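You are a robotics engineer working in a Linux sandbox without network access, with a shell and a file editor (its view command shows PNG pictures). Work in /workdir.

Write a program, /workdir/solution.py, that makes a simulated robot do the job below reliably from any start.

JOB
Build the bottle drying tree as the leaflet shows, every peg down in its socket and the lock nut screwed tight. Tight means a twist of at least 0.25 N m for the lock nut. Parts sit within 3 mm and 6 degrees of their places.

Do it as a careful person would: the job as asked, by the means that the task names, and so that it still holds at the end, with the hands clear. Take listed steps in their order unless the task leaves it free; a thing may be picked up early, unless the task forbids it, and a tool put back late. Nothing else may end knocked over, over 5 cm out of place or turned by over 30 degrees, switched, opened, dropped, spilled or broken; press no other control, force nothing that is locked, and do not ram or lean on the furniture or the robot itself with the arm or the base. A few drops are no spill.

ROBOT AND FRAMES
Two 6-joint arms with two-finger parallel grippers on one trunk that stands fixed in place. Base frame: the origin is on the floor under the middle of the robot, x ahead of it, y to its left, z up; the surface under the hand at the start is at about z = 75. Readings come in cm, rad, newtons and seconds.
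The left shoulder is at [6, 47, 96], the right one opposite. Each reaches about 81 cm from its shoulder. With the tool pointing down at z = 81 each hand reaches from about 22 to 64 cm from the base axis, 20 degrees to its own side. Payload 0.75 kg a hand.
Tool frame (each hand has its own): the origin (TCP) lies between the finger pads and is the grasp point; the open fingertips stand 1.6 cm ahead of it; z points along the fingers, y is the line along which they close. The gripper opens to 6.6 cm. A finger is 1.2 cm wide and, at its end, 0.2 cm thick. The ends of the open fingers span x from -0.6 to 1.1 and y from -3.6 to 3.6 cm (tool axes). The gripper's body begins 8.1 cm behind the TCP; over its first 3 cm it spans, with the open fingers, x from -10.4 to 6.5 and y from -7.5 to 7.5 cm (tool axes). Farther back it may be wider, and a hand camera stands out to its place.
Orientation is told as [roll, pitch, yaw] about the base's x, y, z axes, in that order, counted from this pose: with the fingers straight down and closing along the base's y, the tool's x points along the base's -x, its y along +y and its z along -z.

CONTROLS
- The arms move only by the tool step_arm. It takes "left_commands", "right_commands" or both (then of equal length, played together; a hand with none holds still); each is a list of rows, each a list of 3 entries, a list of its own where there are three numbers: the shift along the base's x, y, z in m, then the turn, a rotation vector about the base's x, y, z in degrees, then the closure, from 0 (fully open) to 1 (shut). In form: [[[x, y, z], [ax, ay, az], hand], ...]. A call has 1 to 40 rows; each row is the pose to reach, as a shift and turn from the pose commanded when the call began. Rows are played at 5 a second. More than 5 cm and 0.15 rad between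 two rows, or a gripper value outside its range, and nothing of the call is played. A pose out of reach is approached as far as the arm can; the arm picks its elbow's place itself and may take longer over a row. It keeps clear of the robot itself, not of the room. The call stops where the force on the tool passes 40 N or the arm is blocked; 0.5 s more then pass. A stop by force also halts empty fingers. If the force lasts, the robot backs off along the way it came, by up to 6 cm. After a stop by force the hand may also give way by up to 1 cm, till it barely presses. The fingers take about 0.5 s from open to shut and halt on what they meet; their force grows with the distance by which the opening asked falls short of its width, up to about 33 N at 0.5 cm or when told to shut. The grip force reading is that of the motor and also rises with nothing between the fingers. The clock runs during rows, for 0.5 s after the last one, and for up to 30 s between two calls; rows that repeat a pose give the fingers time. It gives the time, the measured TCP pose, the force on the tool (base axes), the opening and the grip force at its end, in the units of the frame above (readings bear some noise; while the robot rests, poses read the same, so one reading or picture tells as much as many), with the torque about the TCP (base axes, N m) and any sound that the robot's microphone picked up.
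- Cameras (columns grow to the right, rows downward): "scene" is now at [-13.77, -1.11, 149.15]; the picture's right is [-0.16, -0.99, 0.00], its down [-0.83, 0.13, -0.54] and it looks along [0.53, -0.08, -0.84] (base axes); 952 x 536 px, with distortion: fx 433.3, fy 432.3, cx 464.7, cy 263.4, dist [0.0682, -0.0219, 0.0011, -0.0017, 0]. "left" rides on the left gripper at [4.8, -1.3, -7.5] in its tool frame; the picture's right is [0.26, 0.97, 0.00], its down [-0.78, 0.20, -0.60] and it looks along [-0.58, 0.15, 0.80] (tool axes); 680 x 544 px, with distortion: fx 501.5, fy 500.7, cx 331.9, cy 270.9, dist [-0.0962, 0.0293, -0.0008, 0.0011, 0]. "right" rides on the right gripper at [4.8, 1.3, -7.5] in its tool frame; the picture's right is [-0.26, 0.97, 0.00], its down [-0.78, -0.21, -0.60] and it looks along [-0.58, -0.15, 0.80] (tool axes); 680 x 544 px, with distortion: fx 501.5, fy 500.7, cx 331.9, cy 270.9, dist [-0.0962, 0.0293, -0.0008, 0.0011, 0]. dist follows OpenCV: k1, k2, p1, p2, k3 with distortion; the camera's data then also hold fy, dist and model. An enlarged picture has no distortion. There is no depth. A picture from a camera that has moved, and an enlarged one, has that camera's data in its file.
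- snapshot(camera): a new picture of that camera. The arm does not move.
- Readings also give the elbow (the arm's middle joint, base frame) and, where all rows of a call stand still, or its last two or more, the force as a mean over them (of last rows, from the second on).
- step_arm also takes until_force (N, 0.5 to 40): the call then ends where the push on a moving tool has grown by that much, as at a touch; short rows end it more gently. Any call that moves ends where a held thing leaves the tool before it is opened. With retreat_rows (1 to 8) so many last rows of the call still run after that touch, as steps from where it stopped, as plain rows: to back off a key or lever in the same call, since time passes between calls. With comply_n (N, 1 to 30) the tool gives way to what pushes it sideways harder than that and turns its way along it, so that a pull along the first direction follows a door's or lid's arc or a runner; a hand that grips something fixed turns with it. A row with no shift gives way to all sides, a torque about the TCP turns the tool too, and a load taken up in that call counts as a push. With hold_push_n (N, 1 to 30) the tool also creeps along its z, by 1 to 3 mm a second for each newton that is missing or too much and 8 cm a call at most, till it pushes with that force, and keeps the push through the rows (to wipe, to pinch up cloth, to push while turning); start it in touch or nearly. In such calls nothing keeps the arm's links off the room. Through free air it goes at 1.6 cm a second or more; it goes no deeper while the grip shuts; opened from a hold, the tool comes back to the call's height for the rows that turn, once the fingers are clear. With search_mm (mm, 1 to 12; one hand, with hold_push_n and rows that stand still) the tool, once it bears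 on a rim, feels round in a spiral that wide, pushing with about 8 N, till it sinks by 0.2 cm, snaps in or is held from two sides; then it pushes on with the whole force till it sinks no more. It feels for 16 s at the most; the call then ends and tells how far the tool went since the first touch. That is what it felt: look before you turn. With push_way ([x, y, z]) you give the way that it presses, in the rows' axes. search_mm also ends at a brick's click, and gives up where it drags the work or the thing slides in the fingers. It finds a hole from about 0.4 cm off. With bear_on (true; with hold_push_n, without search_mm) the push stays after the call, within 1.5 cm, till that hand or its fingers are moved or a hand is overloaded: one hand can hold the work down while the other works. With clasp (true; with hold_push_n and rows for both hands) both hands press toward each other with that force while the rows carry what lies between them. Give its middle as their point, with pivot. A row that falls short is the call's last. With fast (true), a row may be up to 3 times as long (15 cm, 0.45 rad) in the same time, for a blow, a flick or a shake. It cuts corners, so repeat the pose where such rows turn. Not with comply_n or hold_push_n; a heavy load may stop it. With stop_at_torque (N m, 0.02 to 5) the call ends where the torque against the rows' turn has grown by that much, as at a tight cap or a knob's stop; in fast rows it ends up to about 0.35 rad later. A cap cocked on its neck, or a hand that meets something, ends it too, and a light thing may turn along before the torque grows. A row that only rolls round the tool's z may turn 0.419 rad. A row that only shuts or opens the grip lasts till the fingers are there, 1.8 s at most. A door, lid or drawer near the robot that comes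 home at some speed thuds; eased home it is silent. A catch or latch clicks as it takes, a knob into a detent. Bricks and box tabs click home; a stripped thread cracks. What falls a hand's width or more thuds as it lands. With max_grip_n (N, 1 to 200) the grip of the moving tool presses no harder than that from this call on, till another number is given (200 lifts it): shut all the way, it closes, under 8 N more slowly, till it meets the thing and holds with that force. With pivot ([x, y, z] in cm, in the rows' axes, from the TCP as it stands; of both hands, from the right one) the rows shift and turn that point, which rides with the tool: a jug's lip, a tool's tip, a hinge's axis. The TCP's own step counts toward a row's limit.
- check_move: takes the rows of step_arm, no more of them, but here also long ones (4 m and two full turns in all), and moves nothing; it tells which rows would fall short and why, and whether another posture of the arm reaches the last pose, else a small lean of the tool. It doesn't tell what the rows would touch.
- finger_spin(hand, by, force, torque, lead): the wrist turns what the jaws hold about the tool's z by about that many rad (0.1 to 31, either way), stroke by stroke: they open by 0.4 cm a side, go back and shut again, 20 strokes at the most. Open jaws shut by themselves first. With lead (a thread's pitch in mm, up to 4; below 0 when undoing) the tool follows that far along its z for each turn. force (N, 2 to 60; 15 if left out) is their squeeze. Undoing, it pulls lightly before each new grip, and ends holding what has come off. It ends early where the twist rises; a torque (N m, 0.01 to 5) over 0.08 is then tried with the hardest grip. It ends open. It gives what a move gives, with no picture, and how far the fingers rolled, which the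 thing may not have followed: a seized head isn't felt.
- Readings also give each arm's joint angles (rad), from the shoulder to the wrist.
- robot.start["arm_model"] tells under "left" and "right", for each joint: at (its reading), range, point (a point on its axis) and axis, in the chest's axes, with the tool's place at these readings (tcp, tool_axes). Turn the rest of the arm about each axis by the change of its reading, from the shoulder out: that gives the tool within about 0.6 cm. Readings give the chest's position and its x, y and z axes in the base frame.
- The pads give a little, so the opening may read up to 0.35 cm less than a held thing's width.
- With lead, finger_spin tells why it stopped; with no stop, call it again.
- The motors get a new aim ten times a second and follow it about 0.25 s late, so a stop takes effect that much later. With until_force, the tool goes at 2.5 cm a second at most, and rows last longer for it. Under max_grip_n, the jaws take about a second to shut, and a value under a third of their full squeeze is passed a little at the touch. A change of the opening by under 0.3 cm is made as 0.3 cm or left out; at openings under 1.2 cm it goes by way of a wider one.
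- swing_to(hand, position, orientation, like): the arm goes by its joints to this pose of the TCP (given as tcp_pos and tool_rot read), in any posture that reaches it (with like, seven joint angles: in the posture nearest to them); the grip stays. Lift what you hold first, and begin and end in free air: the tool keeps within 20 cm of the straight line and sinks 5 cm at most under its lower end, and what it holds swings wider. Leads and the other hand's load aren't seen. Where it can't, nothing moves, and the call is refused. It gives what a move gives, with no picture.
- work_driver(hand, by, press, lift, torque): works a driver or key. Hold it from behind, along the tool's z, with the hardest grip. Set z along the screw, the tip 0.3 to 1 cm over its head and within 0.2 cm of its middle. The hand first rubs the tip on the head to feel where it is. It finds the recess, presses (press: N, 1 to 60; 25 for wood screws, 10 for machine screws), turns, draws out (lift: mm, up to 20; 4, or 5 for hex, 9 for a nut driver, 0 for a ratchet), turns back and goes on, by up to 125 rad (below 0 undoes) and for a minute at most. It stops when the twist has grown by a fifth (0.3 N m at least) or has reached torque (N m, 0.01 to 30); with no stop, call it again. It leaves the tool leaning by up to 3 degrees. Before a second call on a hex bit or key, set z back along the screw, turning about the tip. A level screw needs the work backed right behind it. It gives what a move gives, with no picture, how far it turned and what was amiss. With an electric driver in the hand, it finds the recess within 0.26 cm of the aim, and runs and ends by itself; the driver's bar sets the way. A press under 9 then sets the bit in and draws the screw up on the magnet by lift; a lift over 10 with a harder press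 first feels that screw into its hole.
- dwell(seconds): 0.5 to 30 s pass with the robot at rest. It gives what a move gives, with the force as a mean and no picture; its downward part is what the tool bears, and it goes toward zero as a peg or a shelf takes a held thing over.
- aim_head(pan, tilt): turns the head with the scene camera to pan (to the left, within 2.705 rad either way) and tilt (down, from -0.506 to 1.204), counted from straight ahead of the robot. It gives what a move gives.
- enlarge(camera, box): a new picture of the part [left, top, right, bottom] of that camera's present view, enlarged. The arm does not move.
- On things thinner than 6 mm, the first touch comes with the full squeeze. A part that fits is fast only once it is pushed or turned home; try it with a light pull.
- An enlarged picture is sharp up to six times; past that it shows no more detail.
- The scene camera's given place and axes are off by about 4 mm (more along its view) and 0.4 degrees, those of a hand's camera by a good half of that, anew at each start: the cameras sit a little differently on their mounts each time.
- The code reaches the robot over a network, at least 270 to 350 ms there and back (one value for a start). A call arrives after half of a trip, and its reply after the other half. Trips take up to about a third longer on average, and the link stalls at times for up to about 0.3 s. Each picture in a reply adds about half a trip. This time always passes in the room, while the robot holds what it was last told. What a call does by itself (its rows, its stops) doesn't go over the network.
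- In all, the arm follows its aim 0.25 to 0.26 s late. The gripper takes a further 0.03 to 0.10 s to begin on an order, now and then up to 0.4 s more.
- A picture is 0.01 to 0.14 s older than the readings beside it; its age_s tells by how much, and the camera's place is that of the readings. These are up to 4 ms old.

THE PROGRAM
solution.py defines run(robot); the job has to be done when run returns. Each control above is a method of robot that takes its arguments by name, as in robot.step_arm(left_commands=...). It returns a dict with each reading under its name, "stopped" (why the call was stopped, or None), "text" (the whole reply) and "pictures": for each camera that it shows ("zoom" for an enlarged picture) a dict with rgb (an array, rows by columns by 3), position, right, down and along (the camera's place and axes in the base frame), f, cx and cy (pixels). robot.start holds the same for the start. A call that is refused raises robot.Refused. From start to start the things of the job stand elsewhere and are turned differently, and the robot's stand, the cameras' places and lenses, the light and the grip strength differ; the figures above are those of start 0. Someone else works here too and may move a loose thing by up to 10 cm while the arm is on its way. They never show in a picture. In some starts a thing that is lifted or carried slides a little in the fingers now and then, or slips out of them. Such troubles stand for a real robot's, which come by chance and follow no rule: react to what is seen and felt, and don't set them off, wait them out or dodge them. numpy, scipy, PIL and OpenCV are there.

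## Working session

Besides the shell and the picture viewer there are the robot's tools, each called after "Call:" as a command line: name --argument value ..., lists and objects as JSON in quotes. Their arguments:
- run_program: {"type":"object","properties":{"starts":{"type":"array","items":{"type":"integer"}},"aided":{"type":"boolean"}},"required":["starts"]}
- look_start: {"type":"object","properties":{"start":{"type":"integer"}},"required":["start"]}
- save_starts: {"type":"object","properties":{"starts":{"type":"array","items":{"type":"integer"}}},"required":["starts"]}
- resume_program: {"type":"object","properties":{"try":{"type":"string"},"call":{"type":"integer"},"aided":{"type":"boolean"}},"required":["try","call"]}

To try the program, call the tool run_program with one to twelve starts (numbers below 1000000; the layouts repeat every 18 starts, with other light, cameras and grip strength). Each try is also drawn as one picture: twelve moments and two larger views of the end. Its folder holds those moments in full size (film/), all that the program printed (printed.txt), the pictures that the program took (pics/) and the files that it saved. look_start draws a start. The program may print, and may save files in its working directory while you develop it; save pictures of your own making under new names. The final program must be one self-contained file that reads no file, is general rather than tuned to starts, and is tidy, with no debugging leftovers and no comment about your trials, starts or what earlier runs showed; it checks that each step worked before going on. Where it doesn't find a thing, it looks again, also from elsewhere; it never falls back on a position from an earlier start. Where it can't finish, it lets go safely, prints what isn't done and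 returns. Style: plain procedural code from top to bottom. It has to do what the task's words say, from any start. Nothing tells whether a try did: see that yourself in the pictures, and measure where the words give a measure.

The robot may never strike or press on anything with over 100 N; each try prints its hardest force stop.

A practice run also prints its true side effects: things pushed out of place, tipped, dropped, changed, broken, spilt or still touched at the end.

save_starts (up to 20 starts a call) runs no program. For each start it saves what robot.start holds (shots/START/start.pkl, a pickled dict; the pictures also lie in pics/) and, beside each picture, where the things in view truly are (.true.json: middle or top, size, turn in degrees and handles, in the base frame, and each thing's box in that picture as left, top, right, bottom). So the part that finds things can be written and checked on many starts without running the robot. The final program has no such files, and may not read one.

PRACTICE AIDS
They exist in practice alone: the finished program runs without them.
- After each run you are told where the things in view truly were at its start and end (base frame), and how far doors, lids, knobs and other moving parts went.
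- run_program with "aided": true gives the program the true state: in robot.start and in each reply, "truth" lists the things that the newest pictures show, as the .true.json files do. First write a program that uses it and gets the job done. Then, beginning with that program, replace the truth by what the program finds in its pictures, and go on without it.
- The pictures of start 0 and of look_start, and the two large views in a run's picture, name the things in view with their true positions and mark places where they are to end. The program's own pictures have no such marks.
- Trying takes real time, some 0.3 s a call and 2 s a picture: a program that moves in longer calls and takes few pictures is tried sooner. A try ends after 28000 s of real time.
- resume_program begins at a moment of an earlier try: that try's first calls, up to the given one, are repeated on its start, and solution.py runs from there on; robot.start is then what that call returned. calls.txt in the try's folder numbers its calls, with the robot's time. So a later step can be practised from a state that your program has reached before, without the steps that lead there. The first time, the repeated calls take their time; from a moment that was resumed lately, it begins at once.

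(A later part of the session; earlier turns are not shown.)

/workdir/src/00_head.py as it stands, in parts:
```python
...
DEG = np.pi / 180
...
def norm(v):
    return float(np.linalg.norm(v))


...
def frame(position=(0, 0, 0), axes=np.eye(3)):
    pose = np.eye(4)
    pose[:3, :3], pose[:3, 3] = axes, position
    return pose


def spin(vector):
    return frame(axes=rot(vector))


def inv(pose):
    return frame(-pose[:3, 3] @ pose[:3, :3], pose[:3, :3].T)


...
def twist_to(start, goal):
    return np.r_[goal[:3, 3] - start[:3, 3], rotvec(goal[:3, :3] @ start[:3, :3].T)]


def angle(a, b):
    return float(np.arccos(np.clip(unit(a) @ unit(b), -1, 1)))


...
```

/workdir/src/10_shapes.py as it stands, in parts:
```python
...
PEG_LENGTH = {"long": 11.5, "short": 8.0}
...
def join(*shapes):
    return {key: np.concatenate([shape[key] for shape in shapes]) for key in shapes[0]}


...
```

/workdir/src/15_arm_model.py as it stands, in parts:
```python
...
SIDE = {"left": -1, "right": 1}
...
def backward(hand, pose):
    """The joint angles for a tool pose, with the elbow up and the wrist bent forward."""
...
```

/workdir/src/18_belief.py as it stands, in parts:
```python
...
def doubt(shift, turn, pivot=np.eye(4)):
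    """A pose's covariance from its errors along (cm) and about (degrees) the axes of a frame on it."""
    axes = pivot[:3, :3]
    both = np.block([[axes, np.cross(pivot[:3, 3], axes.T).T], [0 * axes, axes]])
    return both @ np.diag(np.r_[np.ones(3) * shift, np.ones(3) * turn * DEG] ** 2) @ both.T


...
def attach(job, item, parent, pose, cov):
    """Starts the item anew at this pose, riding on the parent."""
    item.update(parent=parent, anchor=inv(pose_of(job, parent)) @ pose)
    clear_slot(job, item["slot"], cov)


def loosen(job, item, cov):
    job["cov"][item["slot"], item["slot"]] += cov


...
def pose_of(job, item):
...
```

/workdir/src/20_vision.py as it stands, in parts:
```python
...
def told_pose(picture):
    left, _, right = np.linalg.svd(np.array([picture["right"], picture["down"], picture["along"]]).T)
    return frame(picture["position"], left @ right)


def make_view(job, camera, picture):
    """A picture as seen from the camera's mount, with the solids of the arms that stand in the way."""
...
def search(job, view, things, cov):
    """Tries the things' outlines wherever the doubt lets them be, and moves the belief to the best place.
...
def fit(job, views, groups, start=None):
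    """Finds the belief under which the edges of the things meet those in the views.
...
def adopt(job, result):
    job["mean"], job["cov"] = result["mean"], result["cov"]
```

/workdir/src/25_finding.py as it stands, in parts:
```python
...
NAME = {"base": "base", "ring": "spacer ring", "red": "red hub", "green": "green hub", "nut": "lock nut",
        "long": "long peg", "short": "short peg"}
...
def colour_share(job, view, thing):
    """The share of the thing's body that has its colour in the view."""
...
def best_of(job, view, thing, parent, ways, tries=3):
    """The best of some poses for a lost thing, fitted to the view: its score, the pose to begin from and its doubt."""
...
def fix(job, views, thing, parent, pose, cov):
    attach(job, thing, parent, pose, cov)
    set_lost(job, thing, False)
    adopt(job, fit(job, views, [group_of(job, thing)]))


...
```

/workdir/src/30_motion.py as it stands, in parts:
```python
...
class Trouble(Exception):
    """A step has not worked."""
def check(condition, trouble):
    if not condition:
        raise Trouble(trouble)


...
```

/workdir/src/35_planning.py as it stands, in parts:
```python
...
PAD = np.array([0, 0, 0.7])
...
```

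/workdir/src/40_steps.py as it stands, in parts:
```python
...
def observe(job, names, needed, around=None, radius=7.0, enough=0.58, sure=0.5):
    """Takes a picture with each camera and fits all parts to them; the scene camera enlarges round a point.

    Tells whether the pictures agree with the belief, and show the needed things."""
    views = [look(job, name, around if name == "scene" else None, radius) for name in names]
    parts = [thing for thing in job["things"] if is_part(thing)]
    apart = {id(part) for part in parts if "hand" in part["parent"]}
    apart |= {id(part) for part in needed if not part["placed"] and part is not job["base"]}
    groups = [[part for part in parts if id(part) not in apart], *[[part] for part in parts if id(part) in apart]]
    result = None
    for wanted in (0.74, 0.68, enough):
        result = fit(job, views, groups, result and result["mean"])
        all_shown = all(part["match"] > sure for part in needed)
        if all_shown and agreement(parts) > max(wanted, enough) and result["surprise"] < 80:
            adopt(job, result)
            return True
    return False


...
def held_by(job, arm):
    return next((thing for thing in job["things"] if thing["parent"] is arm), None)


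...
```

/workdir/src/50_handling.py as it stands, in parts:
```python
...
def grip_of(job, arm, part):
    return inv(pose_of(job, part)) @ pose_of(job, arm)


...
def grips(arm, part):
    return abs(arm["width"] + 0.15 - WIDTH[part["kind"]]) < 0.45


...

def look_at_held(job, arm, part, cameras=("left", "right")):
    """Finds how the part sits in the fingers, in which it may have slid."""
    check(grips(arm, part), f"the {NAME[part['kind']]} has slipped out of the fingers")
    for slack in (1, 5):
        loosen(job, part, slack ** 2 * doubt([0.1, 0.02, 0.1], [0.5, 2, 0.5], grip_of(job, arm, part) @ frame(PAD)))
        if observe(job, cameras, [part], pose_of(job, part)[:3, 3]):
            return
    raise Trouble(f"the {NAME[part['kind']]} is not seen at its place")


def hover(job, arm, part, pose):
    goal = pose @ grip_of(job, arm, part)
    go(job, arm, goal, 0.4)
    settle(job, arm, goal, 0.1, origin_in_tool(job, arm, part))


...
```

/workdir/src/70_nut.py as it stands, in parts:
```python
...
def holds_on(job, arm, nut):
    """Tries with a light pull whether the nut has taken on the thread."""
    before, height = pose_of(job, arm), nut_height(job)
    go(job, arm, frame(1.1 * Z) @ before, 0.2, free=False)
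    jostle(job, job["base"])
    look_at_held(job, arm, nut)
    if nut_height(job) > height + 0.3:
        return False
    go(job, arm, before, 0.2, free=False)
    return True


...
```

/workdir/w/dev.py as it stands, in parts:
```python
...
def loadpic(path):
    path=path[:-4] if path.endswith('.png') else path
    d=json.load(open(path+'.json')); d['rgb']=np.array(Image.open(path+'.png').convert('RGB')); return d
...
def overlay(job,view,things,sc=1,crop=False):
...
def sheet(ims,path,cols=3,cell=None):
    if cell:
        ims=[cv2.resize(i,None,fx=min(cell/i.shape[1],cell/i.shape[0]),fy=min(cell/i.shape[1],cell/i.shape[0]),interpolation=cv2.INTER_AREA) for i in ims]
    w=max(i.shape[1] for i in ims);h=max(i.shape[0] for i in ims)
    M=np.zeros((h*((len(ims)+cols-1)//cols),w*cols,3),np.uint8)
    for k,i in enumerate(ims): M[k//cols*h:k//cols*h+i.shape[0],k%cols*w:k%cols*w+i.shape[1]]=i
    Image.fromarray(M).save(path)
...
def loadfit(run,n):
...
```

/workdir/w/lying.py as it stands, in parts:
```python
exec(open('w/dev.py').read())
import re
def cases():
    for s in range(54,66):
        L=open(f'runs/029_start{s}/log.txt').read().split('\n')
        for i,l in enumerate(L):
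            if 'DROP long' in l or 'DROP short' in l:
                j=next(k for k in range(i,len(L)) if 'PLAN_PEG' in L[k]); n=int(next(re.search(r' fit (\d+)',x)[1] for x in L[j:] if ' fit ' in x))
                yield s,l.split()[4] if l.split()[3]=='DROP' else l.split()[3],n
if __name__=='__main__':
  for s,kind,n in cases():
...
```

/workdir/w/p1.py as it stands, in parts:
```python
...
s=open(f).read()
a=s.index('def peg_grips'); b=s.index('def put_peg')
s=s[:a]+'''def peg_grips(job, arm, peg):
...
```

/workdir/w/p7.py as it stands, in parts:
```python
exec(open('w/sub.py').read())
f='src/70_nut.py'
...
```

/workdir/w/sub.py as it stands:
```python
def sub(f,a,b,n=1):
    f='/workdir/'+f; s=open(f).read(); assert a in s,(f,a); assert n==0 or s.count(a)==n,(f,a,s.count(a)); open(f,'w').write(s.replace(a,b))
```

```bash
cd /workdir && export OMP_NUM_THREADS=1; cat > w/n228.py <<'E'
exec(open('w/dev.py').read())
def swap(job,views,files):
    out=[]
    for v,f in zip(views,files):
        p=loadpic(f); cam=v['camera']; arm=cam['parent']
        arm['read']=backward(arm['hand'],told_pose(p)@inv(cam['anchor']))
    for v,f in zip(views,files): out.append(make_view(job,v['camera'],loadpic(f)))
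    return out
if __name__=='__main__':
    job,views,groups=loadfit('033_start102',116); T=[t for g in groups for t in g]
    P='runs/034_start228/pics/'; ims=[]
    adopt(job,fit(job,views,groups)); ims+=[overlay(job,v,T) for v in views]
    job,views,groups=loadfit('033_start102',116); T=[t for g in groups for t in g]
    views=swap(job,views,[P+'881_left.png',P+'882_right.png'])
    ims.append(overlay(job,views[0],[job['nut']]))
    nut=job['nut']; loosen(job,job['cameras']['left'],doubt(.15,.25))
    r=fit(job,views[:1],[[nut]]); adopt(job,r); print(nut['match'],nut['seen'],r['surprise'],(grip_of(job,nut['parent'],nut)@frame(PAD))[:3,3],angle(grip_of(job,nut['parent'],nut)[:3,2],-Z)/DEG)
    ims.append(overlay(job,views[0],[nut]))
    sheet(ims,'w/a.png',2)
E
python w/n228.py
```

```text
0.38792384798478863 1432.5222367199008 3.405066894821026 [-0.07 -0.02  2.49] 57.467869955532294
```

View /workdir/w/a.png

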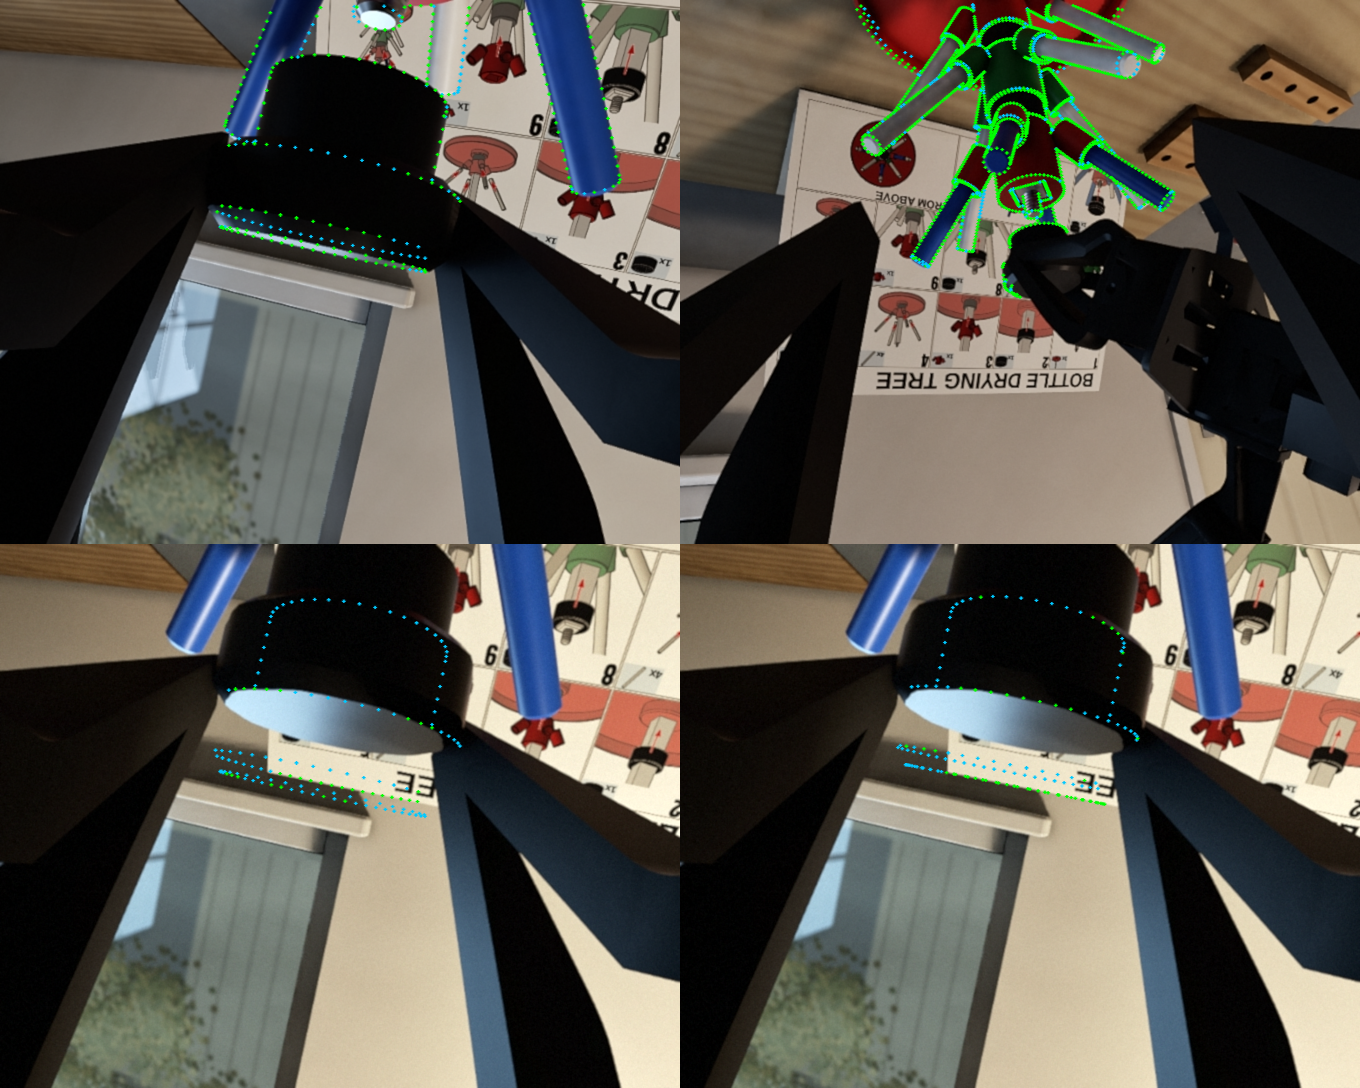

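```bash
cd /workdir && export OMP_NUM_THREADS=1; cat > w/sl2.py <<'E'
import glob,re,numpy as np
H={'ring':1.4,'red':3.7,'green':3.7,'long':10.3,'short':6.8,'nut':2.35}
for f in sorted(glob.glob('runs/02[6-9]_*/log.txt')+glob.glob('runs/03[13]_*/log.txt')):
    o=[];tilt=None;fit=None
    for l in open(f):
        m=re.search(r'PLAN_(SLEEVE|PEG|NUT).* tilt (\d+)',l)
        if m: tilt=float(m.group(2)); said=False
        m=re.search(r'\] fit (\d+)',l)
        if m: fit=m.group(1)
        m=re.search(r'LOOK_AT_HELD (\w+) (\S+) pads \[(.*?)\]',l)
        if m:
            p=np.array(m.group(3).split(),float); d=np.linalg.norm(p[:3]-[0,0,H[m.group(1)]])
            if (d>0.45 or abs(p[4]-tilt)>6) and not said: o.append('%s f%s d%s dt%.0f m%s'%(m.group(1),fit,np.round(p[:3]-[0,0,H[m.group(1)]],1),p[4]-tilt,m.group(2))); said=True
    if o: print(f.split('/')[1],' | '.join(o))
E
python w/sl2.py; for s in 223 225 226 229; do awk '{d=$2-t; t=$2; if($4=="swing_to"&&$1>5) print FILENAME,$1,$2}' runs/034_start$s/calls.txt; done; grep -c TURNED runs/033_*/log.txt | tr '\n' ' '
```

```text
026_start0 long f73 d[ 0.1 -0.1 -0.8] dt-1 m0.85
026_start1 long f51 d[-0.  0.  0.] dt6 m0.86
026_start10 long f66 d[-0.3  0.1  0.5] dt1 m0.78
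026_start12 long f24 d[-0.   0.   0.3] dt17 m0.85 | ring f43 d[0.  0.2 0.5] dt1 m0.83
026_start3 long f40 d[ 0.1 -0.1  0.1] dt7 m0.79 | long f80 d[ 0.  -0.  -0.5] dt-0 m0.82
026_start4 long f82 d[-0.  -0.  -0.2] dt7 m0.87
026_start6 ring f109 d[0.2 0.1 0.7] dt0 m0.81
026_start8 long f32 d[-0.2  0.  -0.2] dt33 m0.86 | long f85 d[ 0.3 -0.2  0.5] dt1 m0.94
028_start37 red f13 d[ 0.1 -0.   1.1] dt-7 m0.75 | long f34 d[ 0.1 -0.1  0.3] dt10 m0.76
028_start42 short f108 d[-0.1  0.   0. ] dt6 m0.58
028_start43 green f48 d[-0.   0.   1.1] dt-5 m0.83 | short f104 d[-0.3  0.1  0.2] dt10 m0.80
028_start45 long f42 d[-0.1  0.  -0.1] dt8 m0.93
028_start47 long f66 d[-0.1  0.  -0.2] dt6 m0.90
028_start49 long f27 d[-0.   0.   0.1] dt8 m0.78 | long f70 d[-0.   0.   0.6] dt0 m0.82
028_start50 long f70 d[-0.2  0.1  0.4] dt0 m0.85 | short f105 d[-0. -0.  0.] dt12 m0.82
028_start53 long f18 d[-0.5  0.2  0.4] dt1 m0.87 | long f42 d[ 0.1 -0.  -0.6] dt-1 m0.88
029_start59 ring f11 d[-0.1  0.5  0. ] dt-1 m0.71 | long f38 d[ 0.  -0.1  0. ] dt9 m0.93
029_start64 red f15 d[0.1 0.1 0.8] dt1 m0.79
031_start74 long f59 d[-0.1  0.1  0.1] dt6 m0.89
031_start85 long f72 d[ 0.1 -0.  -0.2] dt6 m0.85
033_start103 long f66 d[-0.  -0.   0.2] dt7 m0.80
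033_start105 long f77 d[ 0.1 -0.1 -0.2] dt6 m0.82
033_start96 long f18 d[-0.3  0.1  0.6] dt1 m0.91
033_start97 ring f13 d[-0.   0.   0.5] dt4 m0.67 | long f29 d[-0.   0.   0.1] dt8 m0.88
runs/034_start223/calls.txt 492 1104.5
runs/034_start223/calls.txt 494 1111.9
runs/034_start225/calls.txt 719 1616.8
runs/034_start225/calls.txt 721 1624.6
runs/034_start226/calls.txt 449 989.8
runs/034_start226/calls.txt 451 997.8
runs/034_start229/calls.txt 433 927.5
runs/034_start229/calls.txt 435 935.6
runs/033_start101/log.txt:16 runs/033_start102/log.txt:13 runs/033_start103/log.txt:12 runs/033_start104/log.txt:12 runs/033_start105/log.txt:12 runs/033_start106/log.txt:14 runs/033_start90/log.txt:14 runs/033_start91/log.txt:12 runs/033_start92/log.txt:14 runs/033_start96/log.txt:13 runs/033_start97/log.txt:15 runs/033_start99/log.txt:10 
```

```bash
cd /workdir && export OMP_NUM_THREADS=1; grep -l "left the tool" runs/*/printed.txt | while read f; do echo $f $(grep "left the tool" $f | cut -c1-60); done; cat > w/n228b.py <<'E'
__name__='x'; exec(open('w/n228.py').read())
P='runs/034_start228/pics/'; ims=[]
for f in ('881','895','938'):
  for slack in (5,7):
    job,views,groups=loadfit('033_start102',116)
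    views=swap(job,views,[P+f+'_left.png',P+'882_right.png']); nut=job['nut']; arm=nut['parent']
    loosen(job,job['cameras']['left'],doubt(.15,.25))
    loosen(job, nut, slack ** 2 * doubt([0.1, 0.02, 0.1], [0.5, 2, 0.5], grip_of(job, arm, nut) @ frame(PAD)))
    r=None
    for i in range(3):
        t=time.time(); r=fit(job,views[:1],[[nut]],r and r['mean']); print(f,slack,'%.2f %d %.1f'%(nut['match'],nut['seen'],r['surprise']),'%.1fs'%(time.time()-t))
    adopt(job,r); print((grip_of(job,nut['parent'],nut)@frame(PAD))[:3,3],angle(grip_of(job,nut['parent'],nut)[:3,2],-Z)/DEG)
    ims.append(overlay(job,views[0],[nut])[:330,100:560])
sheet(ims,'w/a.png',3)
E
python w/n228b.py
```

```text
runs/026_start1/printed.txt Step 18: the right arm was stopped: stopped in row 25 (right
runs/026_start12/printed.txt Step 20: the left arm was stopped: stopped in row 25 (left h Step 20: the left arm was stopped: stopped in row 19 (left h Step 20: the left arm was stopped: stopped in row 27 (left h
runs/026_start5/printed.txt Step 17: the right arm was stopped: stopped in row 10 (right
runs/026_start8/printed.txt Step 20: the left arm was stopped: stopped in row 37 (left h Step 20: the left arm was stopped: stopped in row 23 (left h
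runs/026_start9/printed.txt Step 20: the left arm was stopped: stopped in row 18 (left h
runs/031_start72/printed.txt Step 2: the right arm was stopped: stopped in row 6 (right h
runs/033_start97/printed.txt Step 14: the right arm was stopped: stopped in row 7 (right
runs/034_start223/printed.txt Step 11: the right arm was stopped: stopped in row 11 (right
runs/034_start225/printed.txt Step 18: the right arm was stopped: stopped in row 19 (right
runs/034_start226/printed.txt Step 11: the right arm was stopped: stopped in row 11 (right
runs/034_start228/printed.txt Step 8: the right arm was stopped: stopped in row 8 (right h
runs/034_start229/printed.txt Step 11: the right arm was stopped: stopped in row 12 (right
881 5 0.42 1450 1.1 0.4s
881 5 0.39 1441 0.7 0.3s
881 5 0.45 1607 8.8 0.3s
[1.12 0.41 1.89] 50.45971001128409
881 7 0.47 1667 10.4 0.4s
881 7 0.46 1667 10.4 0.3s
881 7 0.47 1667 10.4 0.4s
[1.25 0.61 2.1 ] 54.69641249692561
895 5 0.41 1603 5.4 0.3s
895 5 0.40 1665 11.4 0.3s
895 5 0.49 1669 15.0 0.3s
[1.18 0.52 2.13] 54.893000525083046
895 7 0.43 1654 8.8 0.4s
895 7 0.43 1655 8.9 0.4s
895 7 0.43 1654 8.8 0.4s
[1.19 0.57 2.12] 54.89359667853283
938 5 0.51 1448 1.8 0.4s
938 5 0.51 1448 1.8 0.3s
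938 5 0.51 1448 1.8 0.3s
[-0.31 -0.1   1.84] 54.813630885547994
938 7 0.51 1448 1.0 0.4s
938 7 0.51 1448 1.0 0.3s
938 7 0.51 1448 1.0 0.3s
[-0.33 -0.1   1.82] 54.806303842058114
```

View /workdir/w/a.png

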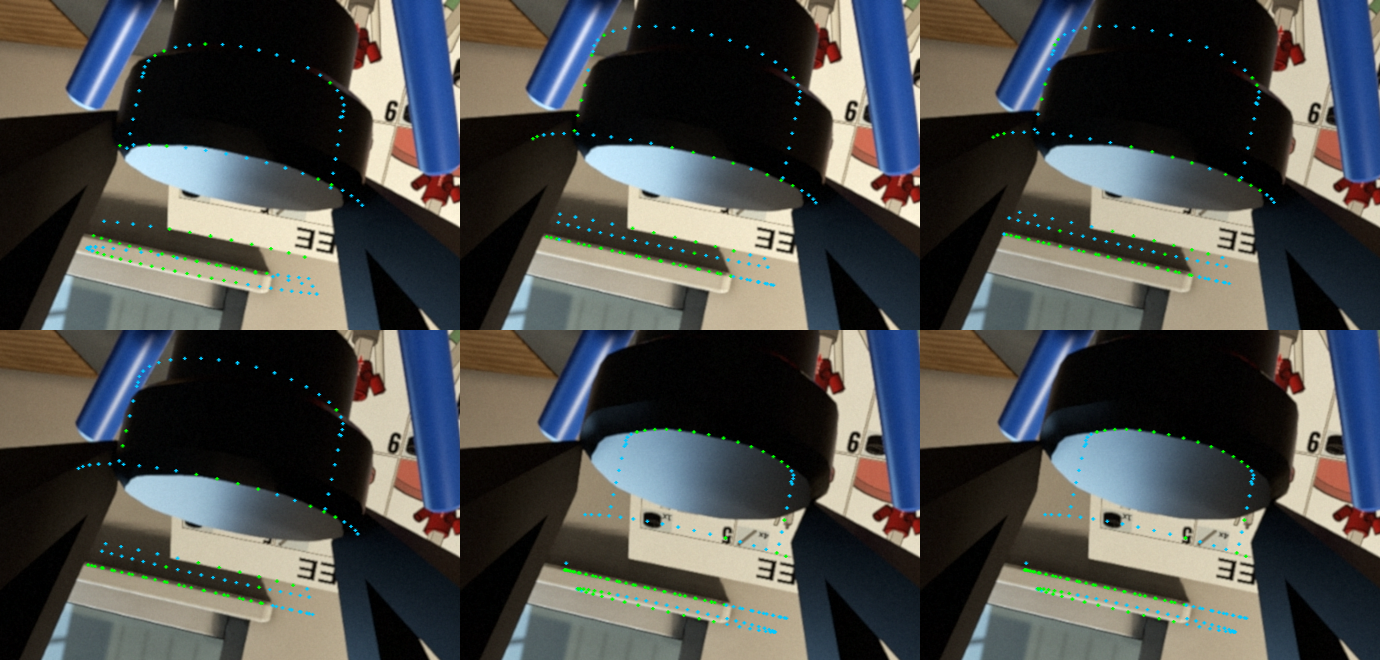

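```bash
cd /workdir && export OMP_NUM_THREADS=1; cat w/sub.py; grep -n "def look_at_held\|def put_back\|def turn_base\|def find_turn\|def present_socket\|def regain\|def put_nut" src/*.py; cat > w/ed1.py <<'E'
exec(open('w/sub.py').read())
import glob
def where(name): return next(f for f in glob.glob('src/*.py') if 'def %s('%name in open(f).read())
sub(where('look_at_held'),'''def look_at_held(job, arm, part, cameras=("left", "right")):
    """Finds how the part sits in the fingers, in which it may have slid."""
    check(grips(arm, part), f"the {NAME[part['kind']]} has slipped out of the fingers")
    for slack in (1, 5):
        loosen(job, part, slack ** 2 * doubt([0.1, 0.02, 0.1], [0.5, 2, 0.5], grip_of(job, arm, part) @ frame(PAD)))
        if observe(job, cameras, [part], pose_of(job, part)[:3, 3]):
            return
    raise Trouble(f"the {NAME[part['kind']]} is not seen at its place")
''','''def find_slide(job, arm, part):
    """Tries in the hand's own picture how the part may have slid and swivelled between the pads."""
    view, pads, ways = look(job, arm["hand"]), pose_of(job, arm) @ frame(PAD), []
    held, most = inv(pads) @ pose_of(job, part), 60 if part["kind"] in PEG_LENGTH else 20
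    for sink, swivel in itertools.product(np.arange(-0.6, 1.9, 0.6), np.arange(-most, most + 1, 10) * DEG):
        pose = pads @ spin(Y * swivel) @ held @ frame(-sink * Z)
        ways.append((pose, doubt([0.3, 0.03, 0.3], [0.5, 4, 0.5], inv(pose) @ pads) + doubt(0, [0, 0, 2])))
    fix(job, [view], part, arm, *best_of(job, view, part, arm, ways, 6)[1:])


def look_at_held(job, arm, part, cameras=("left", "right")):
    """Finds how the part sits in the fingers, in which it may have slid."""
    check(grips(arm, part), f"the {NAME[part['kind']]} has slipped out of the fingers")
    for slack in (1, 2, 5):
        if slack == 2:
            find_slide(job, arm, part)
        loosen(job, part, slack ** 2 * doubt([0.1, 0.02, 0.1], [0.5, 2, 0.5], grip_of(job, arm, part) @ frame(PAD)))
        if observe(job, cameras, [part], pose_of(job, part)[:3, 3]):
            return
    raise Trouble(f"the {NAME[part['kind']]} is not seen at its place")
''')
E
python w/ed1.py
cat > w/slt.py <<'E'
# slt.py seed count kinds : synthetic slides of the belief, old and new look_at_held
exec(open('w/dev.py').read())
import re,copy
rng=np.random.default_rng(int(sys.argv[1])); cases=[]
for f in sorted(glob.glob('runs/03[13]_*/log.txt')):
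    n=None;first=False
    for l in open(f):
        if re.search(r'PLAN_(SLEEVE|PEG|NUT)',l): first=True
        m=re.search(r'\] fit (\d+)',l)
        if m: n=int(m.group(1))
        m=re.search(r'LOOK_AT_HELD (\w+)',l)
        if m and first: cases.append((f.split('/')[1],n,m.group(1))); first=False
def old(job,arm,part,cameras):
    for slack in (1,5):
        loosen(job, part, slack ** 2 * doubt([0.1, 0.02, 0.1], [0.5, 2, 0.5], grip_of(job, arm, part) @ frame(PAD)))
        if observe(job, cameras, [part], pose_of(job, part)[:3, 3]): return
    raise Trouble()
def setup(run,n):
    global look
    job,views,groups=loadfit(run,n); V={next(k for k,c in job['cameras'].items() if c is v['camera']):v for v in views}
    look=lambda job,name,*a: V[name]
    part=next(t for t in job['things'] if 'hand' in (t['parent'] or {})); return job,V,groups,part,part['parent']
kinds=sys.argv[3].split(',')
for i in range(int(sys.argv[2])):
    kind=kinds[i%len(kinds)]; C=[c for c in cases if c[2]==kind]; run,n,_=C[rng.integers(len(C))]
    job,V,groups,part,arm=setup(run,n); r=fit(job,list(V.values()),groups); m=job['mean']; job['mean']=r['mean']; true=inv(pose_of(job,arm))@pose_of(job,part); job['mean']=m
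    sink=rng.uniform(0.3,1.3); sw=rng.normal()*(20 if kind in PEG_LENGTH else 8); side=rng.normal()*0.15; o=[]
    for fn in (old,look_at_held):
        job,V,groups,part,arm=setup(run,n); t=time.time()
        part['anchor']=frame(PAD)@spin(-Y*sw*DEG)@frame(-PAD+side*X)@part['anchor']@frame(sink*Z)
        try:
            fn(job,arm,part,list(V)); d=twist_to(true,inv(pose_of(job,arm))@pose_of(job,part)); e=norm(d[:3]); a=angle(true[:3,2],(inv(pose_of(job,arm))@pose_of(job,part))[:3,2])/DEG
            o.append(('ok   ' if e<.25 and a<3 else 'WRONG')+' %.2f %4.1f m%.2f %.0fs'%(e,a,part['match'],time.time()-t))
        except Trouble: o.append('miss  %15s'%'')
    print(run,n,kind,'sink %.1f sw %.0f'%(sink,sw),'|',' | '.join(o),flush=True)
E
(timeout 200 python w/slt.py 1 18 nut,nut,ring > w/o1.txt 2>&1 &  timeout 200 python w/slt.py 2 18 long,short,red,green,long,short > w/o2.txt 2>&1; wait); cat w/o1.txt w/o2.txt
```

```text
def sub(f,a,b,n=1):
    f='/workdir/'+f; s=open(f).read(); assert a in s,(f,a); assert n==0 or s.count(a)==n,(f,a,s.count(a)); open(f,'w').write(s.replace(a,b))
src/50_handling.py:100:def put_back(job, arm):
src/50_handling.py:110:def look_at_held(job, arm, part, cameras=("left", "right")):
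src/60_pegs.py:61:def find_turn(job, start, turn):
src/60_pegs.py:71:def turn_base(job, arm, turn, tool):
src/60_pegs.py:108:def present_socket(job, hub):
src/70_nut.py:85:def put_nut(job):
src/80_run.py:23:def regain(job):
031_start89 118 nut sink 1.3 sw 3 | ok    0.01  0.0 m0.76 4s | ok    0.00  0.0 m0.76 6s
033_start101 122 nut sink 0.6 sw 4 | ok    0.02  0.0 m0.79 1s | ok    0.02  0.0 m0.79 1s
031_start80 9 ring sink 0.8 sw 2 | ok    0.14  0.1 m0.92 0s | ok    0.14  0.1 m0.92 0s
031_start85 121 nut sink 0.8 sw -6 | ok    0.02  0.0 m0.72 2s | ok    0.02  0.0 m0.72 2s
031_start75 113 nut sink 0.8 sw 0 | ok    0.02  0.0 m0.74 2s | ok    0.02  0.0 m0.74 2s
031_start82 9 ring sink 0.5 sw -2 | ok    0.08  0.5 m0.86 0s | ok    0.08  0.5 m0.86 0s
031_start74 122 nut sink 0.8 sw 8 | ok    0.02  0.0 m0.76 2s | ok    0.02  0.0 m0.76 2s
031_start80 122 nut sink 1.0 sw -1 | ok    0.02  0.0 m0.74 1s | ok    0.02  0.0 m0.74 1s
033_start106 48 ring sink 1.3 sw -1 | ok    0.10  0.2 m0.82 1s | ok    0.10  0.2 m0.82 1s
031_start76 122 nut sink 0.9 sw -3 | ok    0.02  0.0 m0.77 1s | ok    0.02  0.0 m0.77 1s
033_start90 119 nut sink 0.3 sw -4 | ok    0.01  0.0 m0.73 1s | ok    0.01  0.0 m0.73 1s
033_start97 12 ring sink 0.4 sw 1 | ok    0.12  1.7 m0.90 0s | ok    0.12  1.7 m0.90 0s
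031_start78 123 nut sink 0.6 sw -8 | ok    0.01  0.0 m0.79 2s | ok    0.01  0.0 m0.79 2s
033_start103 120 nut sink 0.8 sw 0 | ok    0.02  0.0 m0.74 1s | ok    0.02  0.0 m0.74 1s
033_start102 9 ring sink 1.0 sw 3 | WRONG 1.79  3.5 m0.55 0s | WRONG 1.79  3.5 m0.55 0s
033_start91 120 nut sink 1.1 sw -4 | ok    0.03  0.0 m0.73 1s | ok    0.03  0.0 m0.73 1s
031_start78 123 nut sink 1.2 sw -0 | ok    0.00  0.0 m0.77 4s | ok    0.00  0.0 m0.77 7s
033_start92 86 ring sink 0.6 sw 0 | ok    0.02  0.0 m0.90 1s | ok    0.02  0.0 m0.90 1s
033_start92 18 long sink 0.6 sw -8 | ok    0.07  0.0 m0.89 2s | ok    0.07  0.0 m0.89 1s
031_start80 101 short sink 0.9 sw 23 | ok    0.02  0.1 m0.80 5s | ok    0.02  0.0 m0.80 8s
033_start96 13 red sink 0.6 sw -4 | ok    0.04  0.0 m0.78 1s | ok    0.04  0.0 m0.78 1s
031_start74 50 green sink 0.5 sw -3 | ok    0.02  0.0 m0.79 1s | ok    0.02  0.0 m0.79 1s
033_start97 74 long sink 0.9 sw 11 | WRONG 0.37  1.8 m0.65 1s | WRONG 0.37  1.8 m0.65 1s
031_start88 88 short sink 0.7 sw -18 | WRONG 0.59  5.5 m0.62 2s | WRONG 0.59  5.5 m0.62 2s
033_start102 74 long sink 1.2 sw 8 | WRONG 1.08  0.3 m0.66 1s | WRONG 1.08  0.3 m0.66 1s
033_start101 101 short sink 1.2 sw 41 | miss                  | ok    0.01  0.1 m0.79 7s
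033_start105 86 red sink 0.4 sw 7 | ok    0.01  0.0 m0.77 1s | ok    0.01  0.0 m0.77 1s
031_start75 51 green sink 1.0 sw 6 | ok    0.05  0.2 m0.77 1s | ok    0.05  0.2 m0.77 1s
031_start88 76 long sink 0.8 sw 17 | WRONG 0.96  3.4 m0.61 1s | WRONG 0.96  3.4 m0.61 1s
031_start85 116 short sink 0.7 sw 5 | ok    0.09  0.2 m0.87 3s | ok    0.09  0.2 m0.87 3s
031_start74 73 long sink 0.8 sw -11 | WRONG 0.67  0.6 m0.68 2s | WRONG 0.67  0.6 m0.68 2s
033_start91 115 short sink 0.8 sw 26 | miss                  | ok    0.00  0.0 m0.74 6s
033_start101 13 red sink 1.0 sw -11 | ok    0.08  0.0 m0.82 1s | ok    0.08  0.0 m0.82 1s
031_start72 50 green sink 1.1 sw 1 | ok    0.05  0.1 m0.74 0s | ok    0.05  0.1 m0.74 0s
033_start90 71 long sink 1.1 sw -6 | WRONG 0.93  2.4 m0.74 1s | WRONG 0.93  2.4 m0.74 1s
033_start103 92 short sink 0.5 sw -4 | ok    0.02  0.0 m0.91 1s | ok    0.02  0.0 m0.91 1s
```

```bash
cd /workdir && export OMP_NUM_THREADS=1; cat > w/n228c.py <<'E'
__name__='x'; exec(open('w/n228.py').read())
ims=[]
for run,n,P,f in [('033_start102',116,'runs/034_start228/pics/',f) for f in ('881','895','910','938')]+[('033_start91',115,'runs/034_start225/pics/',f) for f in ('895','904')]:
    job,views,groups=loadfit(run,n)
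    views=swap(job,views[:1],[P+f+'_left.png']); arm=job['arms']['left']; nut=held_by(job,arm)
    loosen(job,job['cameras']['left'],doubt(.15,.25))
    look=lambda job,name,*a: views[0]
    t=time.time(); find_slide(job,arm,nut); print(f,'%.2f %d'%(nut['match'],nut['seen']),'%.1fs'%(time.time()-t),'col %.2f'%colour_share(job,views[0],nut),(grip_of(job,nut['parent'],nut)@frame(PAD))[:3,3],angle(grip_of(job,nut['parent'],nut)[:3,2],-Z)/DEG)
    ims.append(overlay(job,views[0],[nut])[:,100:560])
sheet(ims,'w/a.png',3)
E
python w/n228c.py
```

```text
881 0.61 1561 2.9s col 0.24 [0.44 0.13 3.56] 51.60657865970886
895 0.62 1588 3.0s col 0.26 [0.47 0.14 3.55] 51.76020736257309
910 0.55 1605 2.9s col 0.26 [0.5  0.15 3.72] 48.393597112796684
938 0.63 1583 2.8s col 0.23 [0.54 0.16 4.09] 47.0097186450007
895 0.91 152 1.9s col 1.00 [-0.35  0.26  8.23] 28.410647572897812
904 0.42 379 1.9s col 1.00 [-0.29  0.18  6.98] 64.59875445261582
```

View /workdir/w/a.png

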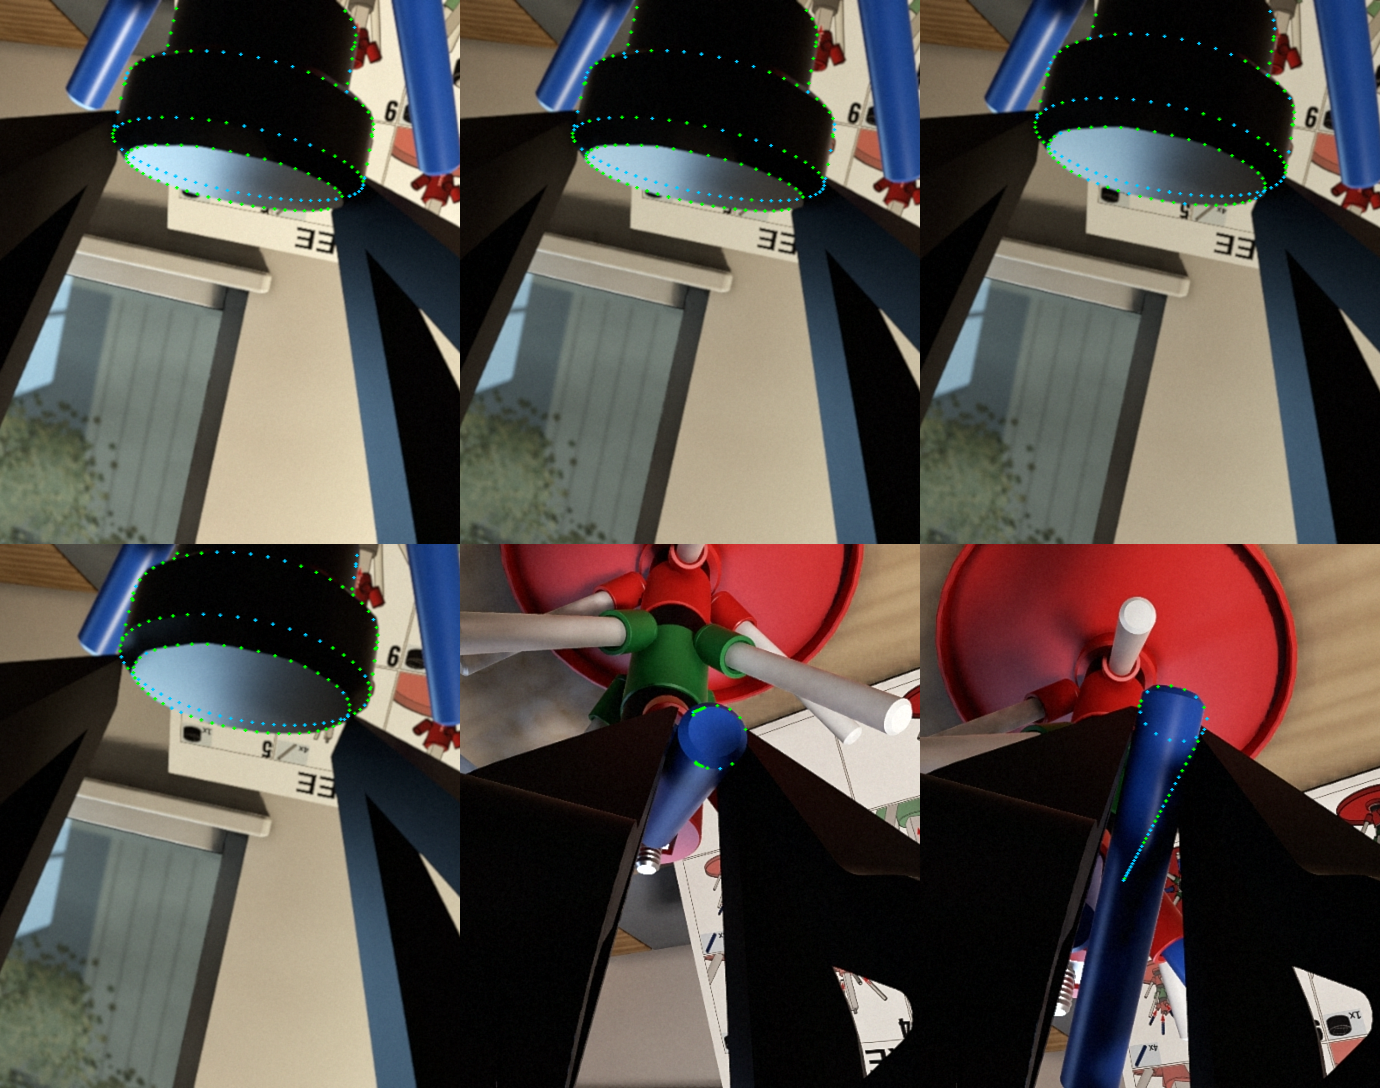

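```bash
cd /workdir && export OMP_NUM_THREADS=1; cat > w/ed2.py <<'E'
exec(open('w/sub.py').read())
f='/workdir/src/50_handling.py'; s=open(f).read(); a=s.index('def find_slide'); b=s.index('def hover')
s=s[:a]+'''def find_slide(job, arm, part, cameras):
    """Tries how the part may have slid and swivelled between the pads, and takes what explains the most edges."""
    views, pads, tried = [look(job, name) for name in cameras if name in SIDE], pose_of(job, arm) @ frame(PAD), []
    held, most = inv(pads) @ pose_of(job, part), 50 if part["kind"] in PEG_LENGTH else 20
    for sink, swivel in itertools.product((-0.6, 0, 0.6, 1.2, 1.8), np.arange(-most, most + 1, 10) * DEG):
        pose = pads @ spin(Y * swivel) @ held @ frame(-sink * Z)
        cov = doubt([0.3, 0.03, 0.3], [0.5, 4, 0.5], inv(pose) @ pads) + doubt(0, [0, 0, 2])
        attach(job, part, arm, pose, cov)
        fit(job, views, [[part]])
        tried.append(((part["match"] - 0.4) * part["seen"], len(tried), pose, cov))
    fix(job, views, part, arm, *max(tried)[2:])


def seen_held(job, arm, part, cameras, slack, sure=0.5):
    loosen(job, part, slack ** 2 * doubt([0.1, 0.02, 0.1], [0.5, 2, 0.5], grip_of(job, arm, part) @ frame(PAD)))
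    return observe(job, cameras, [part], pose_of(job, part)[:3, 3], sure=sure)


def look_at_held(job, arm, part, cameras=("left", "right")):
    """Finds how the part sits in the fingers, in which it may have slid."""
    check(grips(arm, part), f"the {NAME[part['kind']]} has slipped out of the fingers")
    if not (seen_held(job, arm, part, cameras, 1) or seen_held(job, arm, part, cameras, 5, 0.62)):
        find_slide(job, arm, part, cameras)
        check(seen_held(job, arm, part, cameras, 1), f"the {NAME[part['kind']]} is not seen at its place")


'''+s[b:]
open(f,'w').write(s)
E
python w/ed2.py
python - <<'E'
s=open('/workdir/w/slt.py').read()
s=s.replace("def setup(","""def forced(job,arm,part,cameras):
    find_slide(job,arm,part,cameras); check(seen_held(job,arm,part,cameras,1),'')
def setup(""").replace("for fn in (old,look_at_held):","for fn in (old,forced):")
open('/workdir/w/slt.py','w').write(s)
E
sed -i 's/find_slide(job,arm,nut);/find_slide(job,arm,nut,["left"]);/' w/n228c.py
(timeout 280 python w/slt.py 3 16 nut,ring,red,long > w/o1.txt 2>&1 &  timeout 280 python w/slt.py 2 18 long,short,long > w/o2.txt 2>&1; wait); cat w/o1.txt w/o2.txt; python w/n228c.py
```

```text
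033_start91 120 nut sink 0.5 sw 3 | ok    0.02  0.0 m0.75 1s | ok    0.01  0.0 m0.75 4s
031_start75 9 ring sink 0.4 sw -2 | ok    0.08  0.0 m0.79 0s | ok    0.04  1.6 m0.84 2s
031_start80 13 red sink 1.0 sw 27 | ok    0.01  0.1 m0.83 3s | ok    0.05  0.1 m0.84 4s
031_start76 75 long sink 0.8 sw -6 | WRONG 0.78  0.0 m0.67 1s | ok    0.02  0.1 m0.84 7s
031_start77 123 nut sink 1.3 sw 4 | ok    0.04  0.1 m0.71 2s | ok    0.01  0.1 m0.71 5s
033_start106 85 ring sink 1.0 sw -2 | ok    0.04  0.1 m0.70 2s | ok    0.03  0.3 m0.68 3s
031_start74 89 red sink 0.6 sw -4 | ok    0.02  0.0 m0.78 1s | ok    0.00  0.0 m0.77 5s
033_start99 32 long sink 0.9 sw 39 | WRONG 1.20  0.6 m0.61 6s | ok    0.01  0.0 m0.84 7s
031_start89 118 nut sink 1.0 sw -7 | ok    0.03  0.0 m0.76 2s | ok    0.00  0.0 m0.76 4s
031_start72 81 ring sink 1.2 sw 5 | ok    0.06  0.1 m0.72 2s | ok    0.03  0.1 m0.72 3s
031_start78 90 red sink 1.0 sw 8 | ok    0.03  0.0 m0.79 1s | ok    0.01  0.2 m0.79 5s
031_start82 25 long sink 1.1 sw 6 | WRONG 1.15  0.0 m0.59 1s | ok    0.02  0.0 m0.82 7s
031_start78 123 nut sink 0.7 sw 0 | ok    0.02  0.0 m0.77 1s | ok    0.01  0.0 m0.79 4s
033_start91 85 ring sink 0.4 sw 6 | ok    0.01  0.5 m0.78 1s | ok    0.16  0.5 m0.76 3s
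033_start96 88 red sink 0.4 sw -7 | ok    0.01  0.0 m0.76 1s | ok    0.03  0.1 m0.80 6s
031_start89 53 long sink 1.2 sw -4 | WRONG 1.25  0.1 m0.70 1s | ok    0.02  0.0 m0.87 7s
033_start92 18 long sink 0.6 sw -8 | ok    0.07  0.0 m0.89 2s | ok    0.03  0.0 m0.92 6s
031_start80 101 short sink 0.9 sw 23 | ok    0.02  0.1 m0.80 5s | ok    0.02  0.0 m0.81 7s
033_start96 25 long sink 0.6 sw -11 | ok    0.01  0.0 m0.91 3s | ok    0.02  0.0 m0.91 6s
031_start74 34 long sink 0.5 sw -7 | ok    0.04  0.1 m0.88 1s | ok    0.05  0.1 m0.90 6s
033_start97 123 short sink 0.9 sw 11 | ok    0.08  0.4 m0.79 5s | ok    0.02  0.1 m0.78 7s
031_start88 23 long sink 0.7 sw -18 | ok    0.02  0.1 m0.90 3s | ok    0.03  0.1 m0.90 6s
033_start102 74 long sink 1.2 sw 8 | WRONG 1.08  0.3 m0.66 1s | ok    0.03  0.1 m0.89 7s
033_start101 101 short sink 1.2 sw 41 | miss                  | ok    0.04  0.1 m0.84 8s
033_start105 67 long sink 0.4 sw 17 | ok    0.24  1.7 m0.63 1s | ok    0.12  0.1 m0.80 7s
031_start75 54 long sink 1.0 sw 14 | WRONG 0.55  1.7 m0.70 1s | ok    0.02  0.1 m0.80 7s
031_start88 111 short sink 0.8 sw 17 | ok    0.01  0.1 m0.74 6s | ok    0.02  0.1 m0.80 7s
031_start85 67 long sink 0.7 sw 5 | ok    0.13  0.6 m0.77 1s | ok    0.02  0.0 m0.88 7s
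031_start74 73 long sink 0.8 sw -11 | WRONG 0.67  0.6 m0.68 2s | ok    0.06  0.4 m0.89 6s
033_start91 115 short sink 0.8 sw 26 | miss                  | ok    0.06  0.2 m0.77 6s
033_start101 18 long sink 1.0 sw -28 | ok    0.04  0.1 m0.86 4s | ok    0.04  0.0 m0.86 6s
031_start72 76 long sink 1.1 sw 2 | WRONG 0.42  2.4 m0.73 1s | ok    0.08  0.1 m0.85 7s
033_start90 113 short sink 1.1 sw -6 | WRONG 1.03  4.8 m0.52 1s | ok    0.07  0.1 m0.82 7s
033_start103 25 long sink 0.5 sw -4 | ok    0.05  0.0 m0.89 1s | ok    0.02  0.0 m0.87 6s
881 0.63 1550 2.7s col 0.24 [0.37 0.1  3.44] 51.57043999862994
895 0.63 1579 2.8s col 0.26 [0.4  0.11 3.57] 51.726449815450366
910 0.56 1581 2.7s col 0.22 [0.41 0.11 3.56] 48.29055671156017
938 0.64 1583 2.7s col 0.23 [0.46 0.13 3.97] 46.9442828046658
895 0.80 344 3.5s col 1.00 [-0.04  0.02  6.81] 51.42541691047586
904 0.51 304 3.5s col 1.00 [-0.44  0.29  6.85] 21.860958439401276
```

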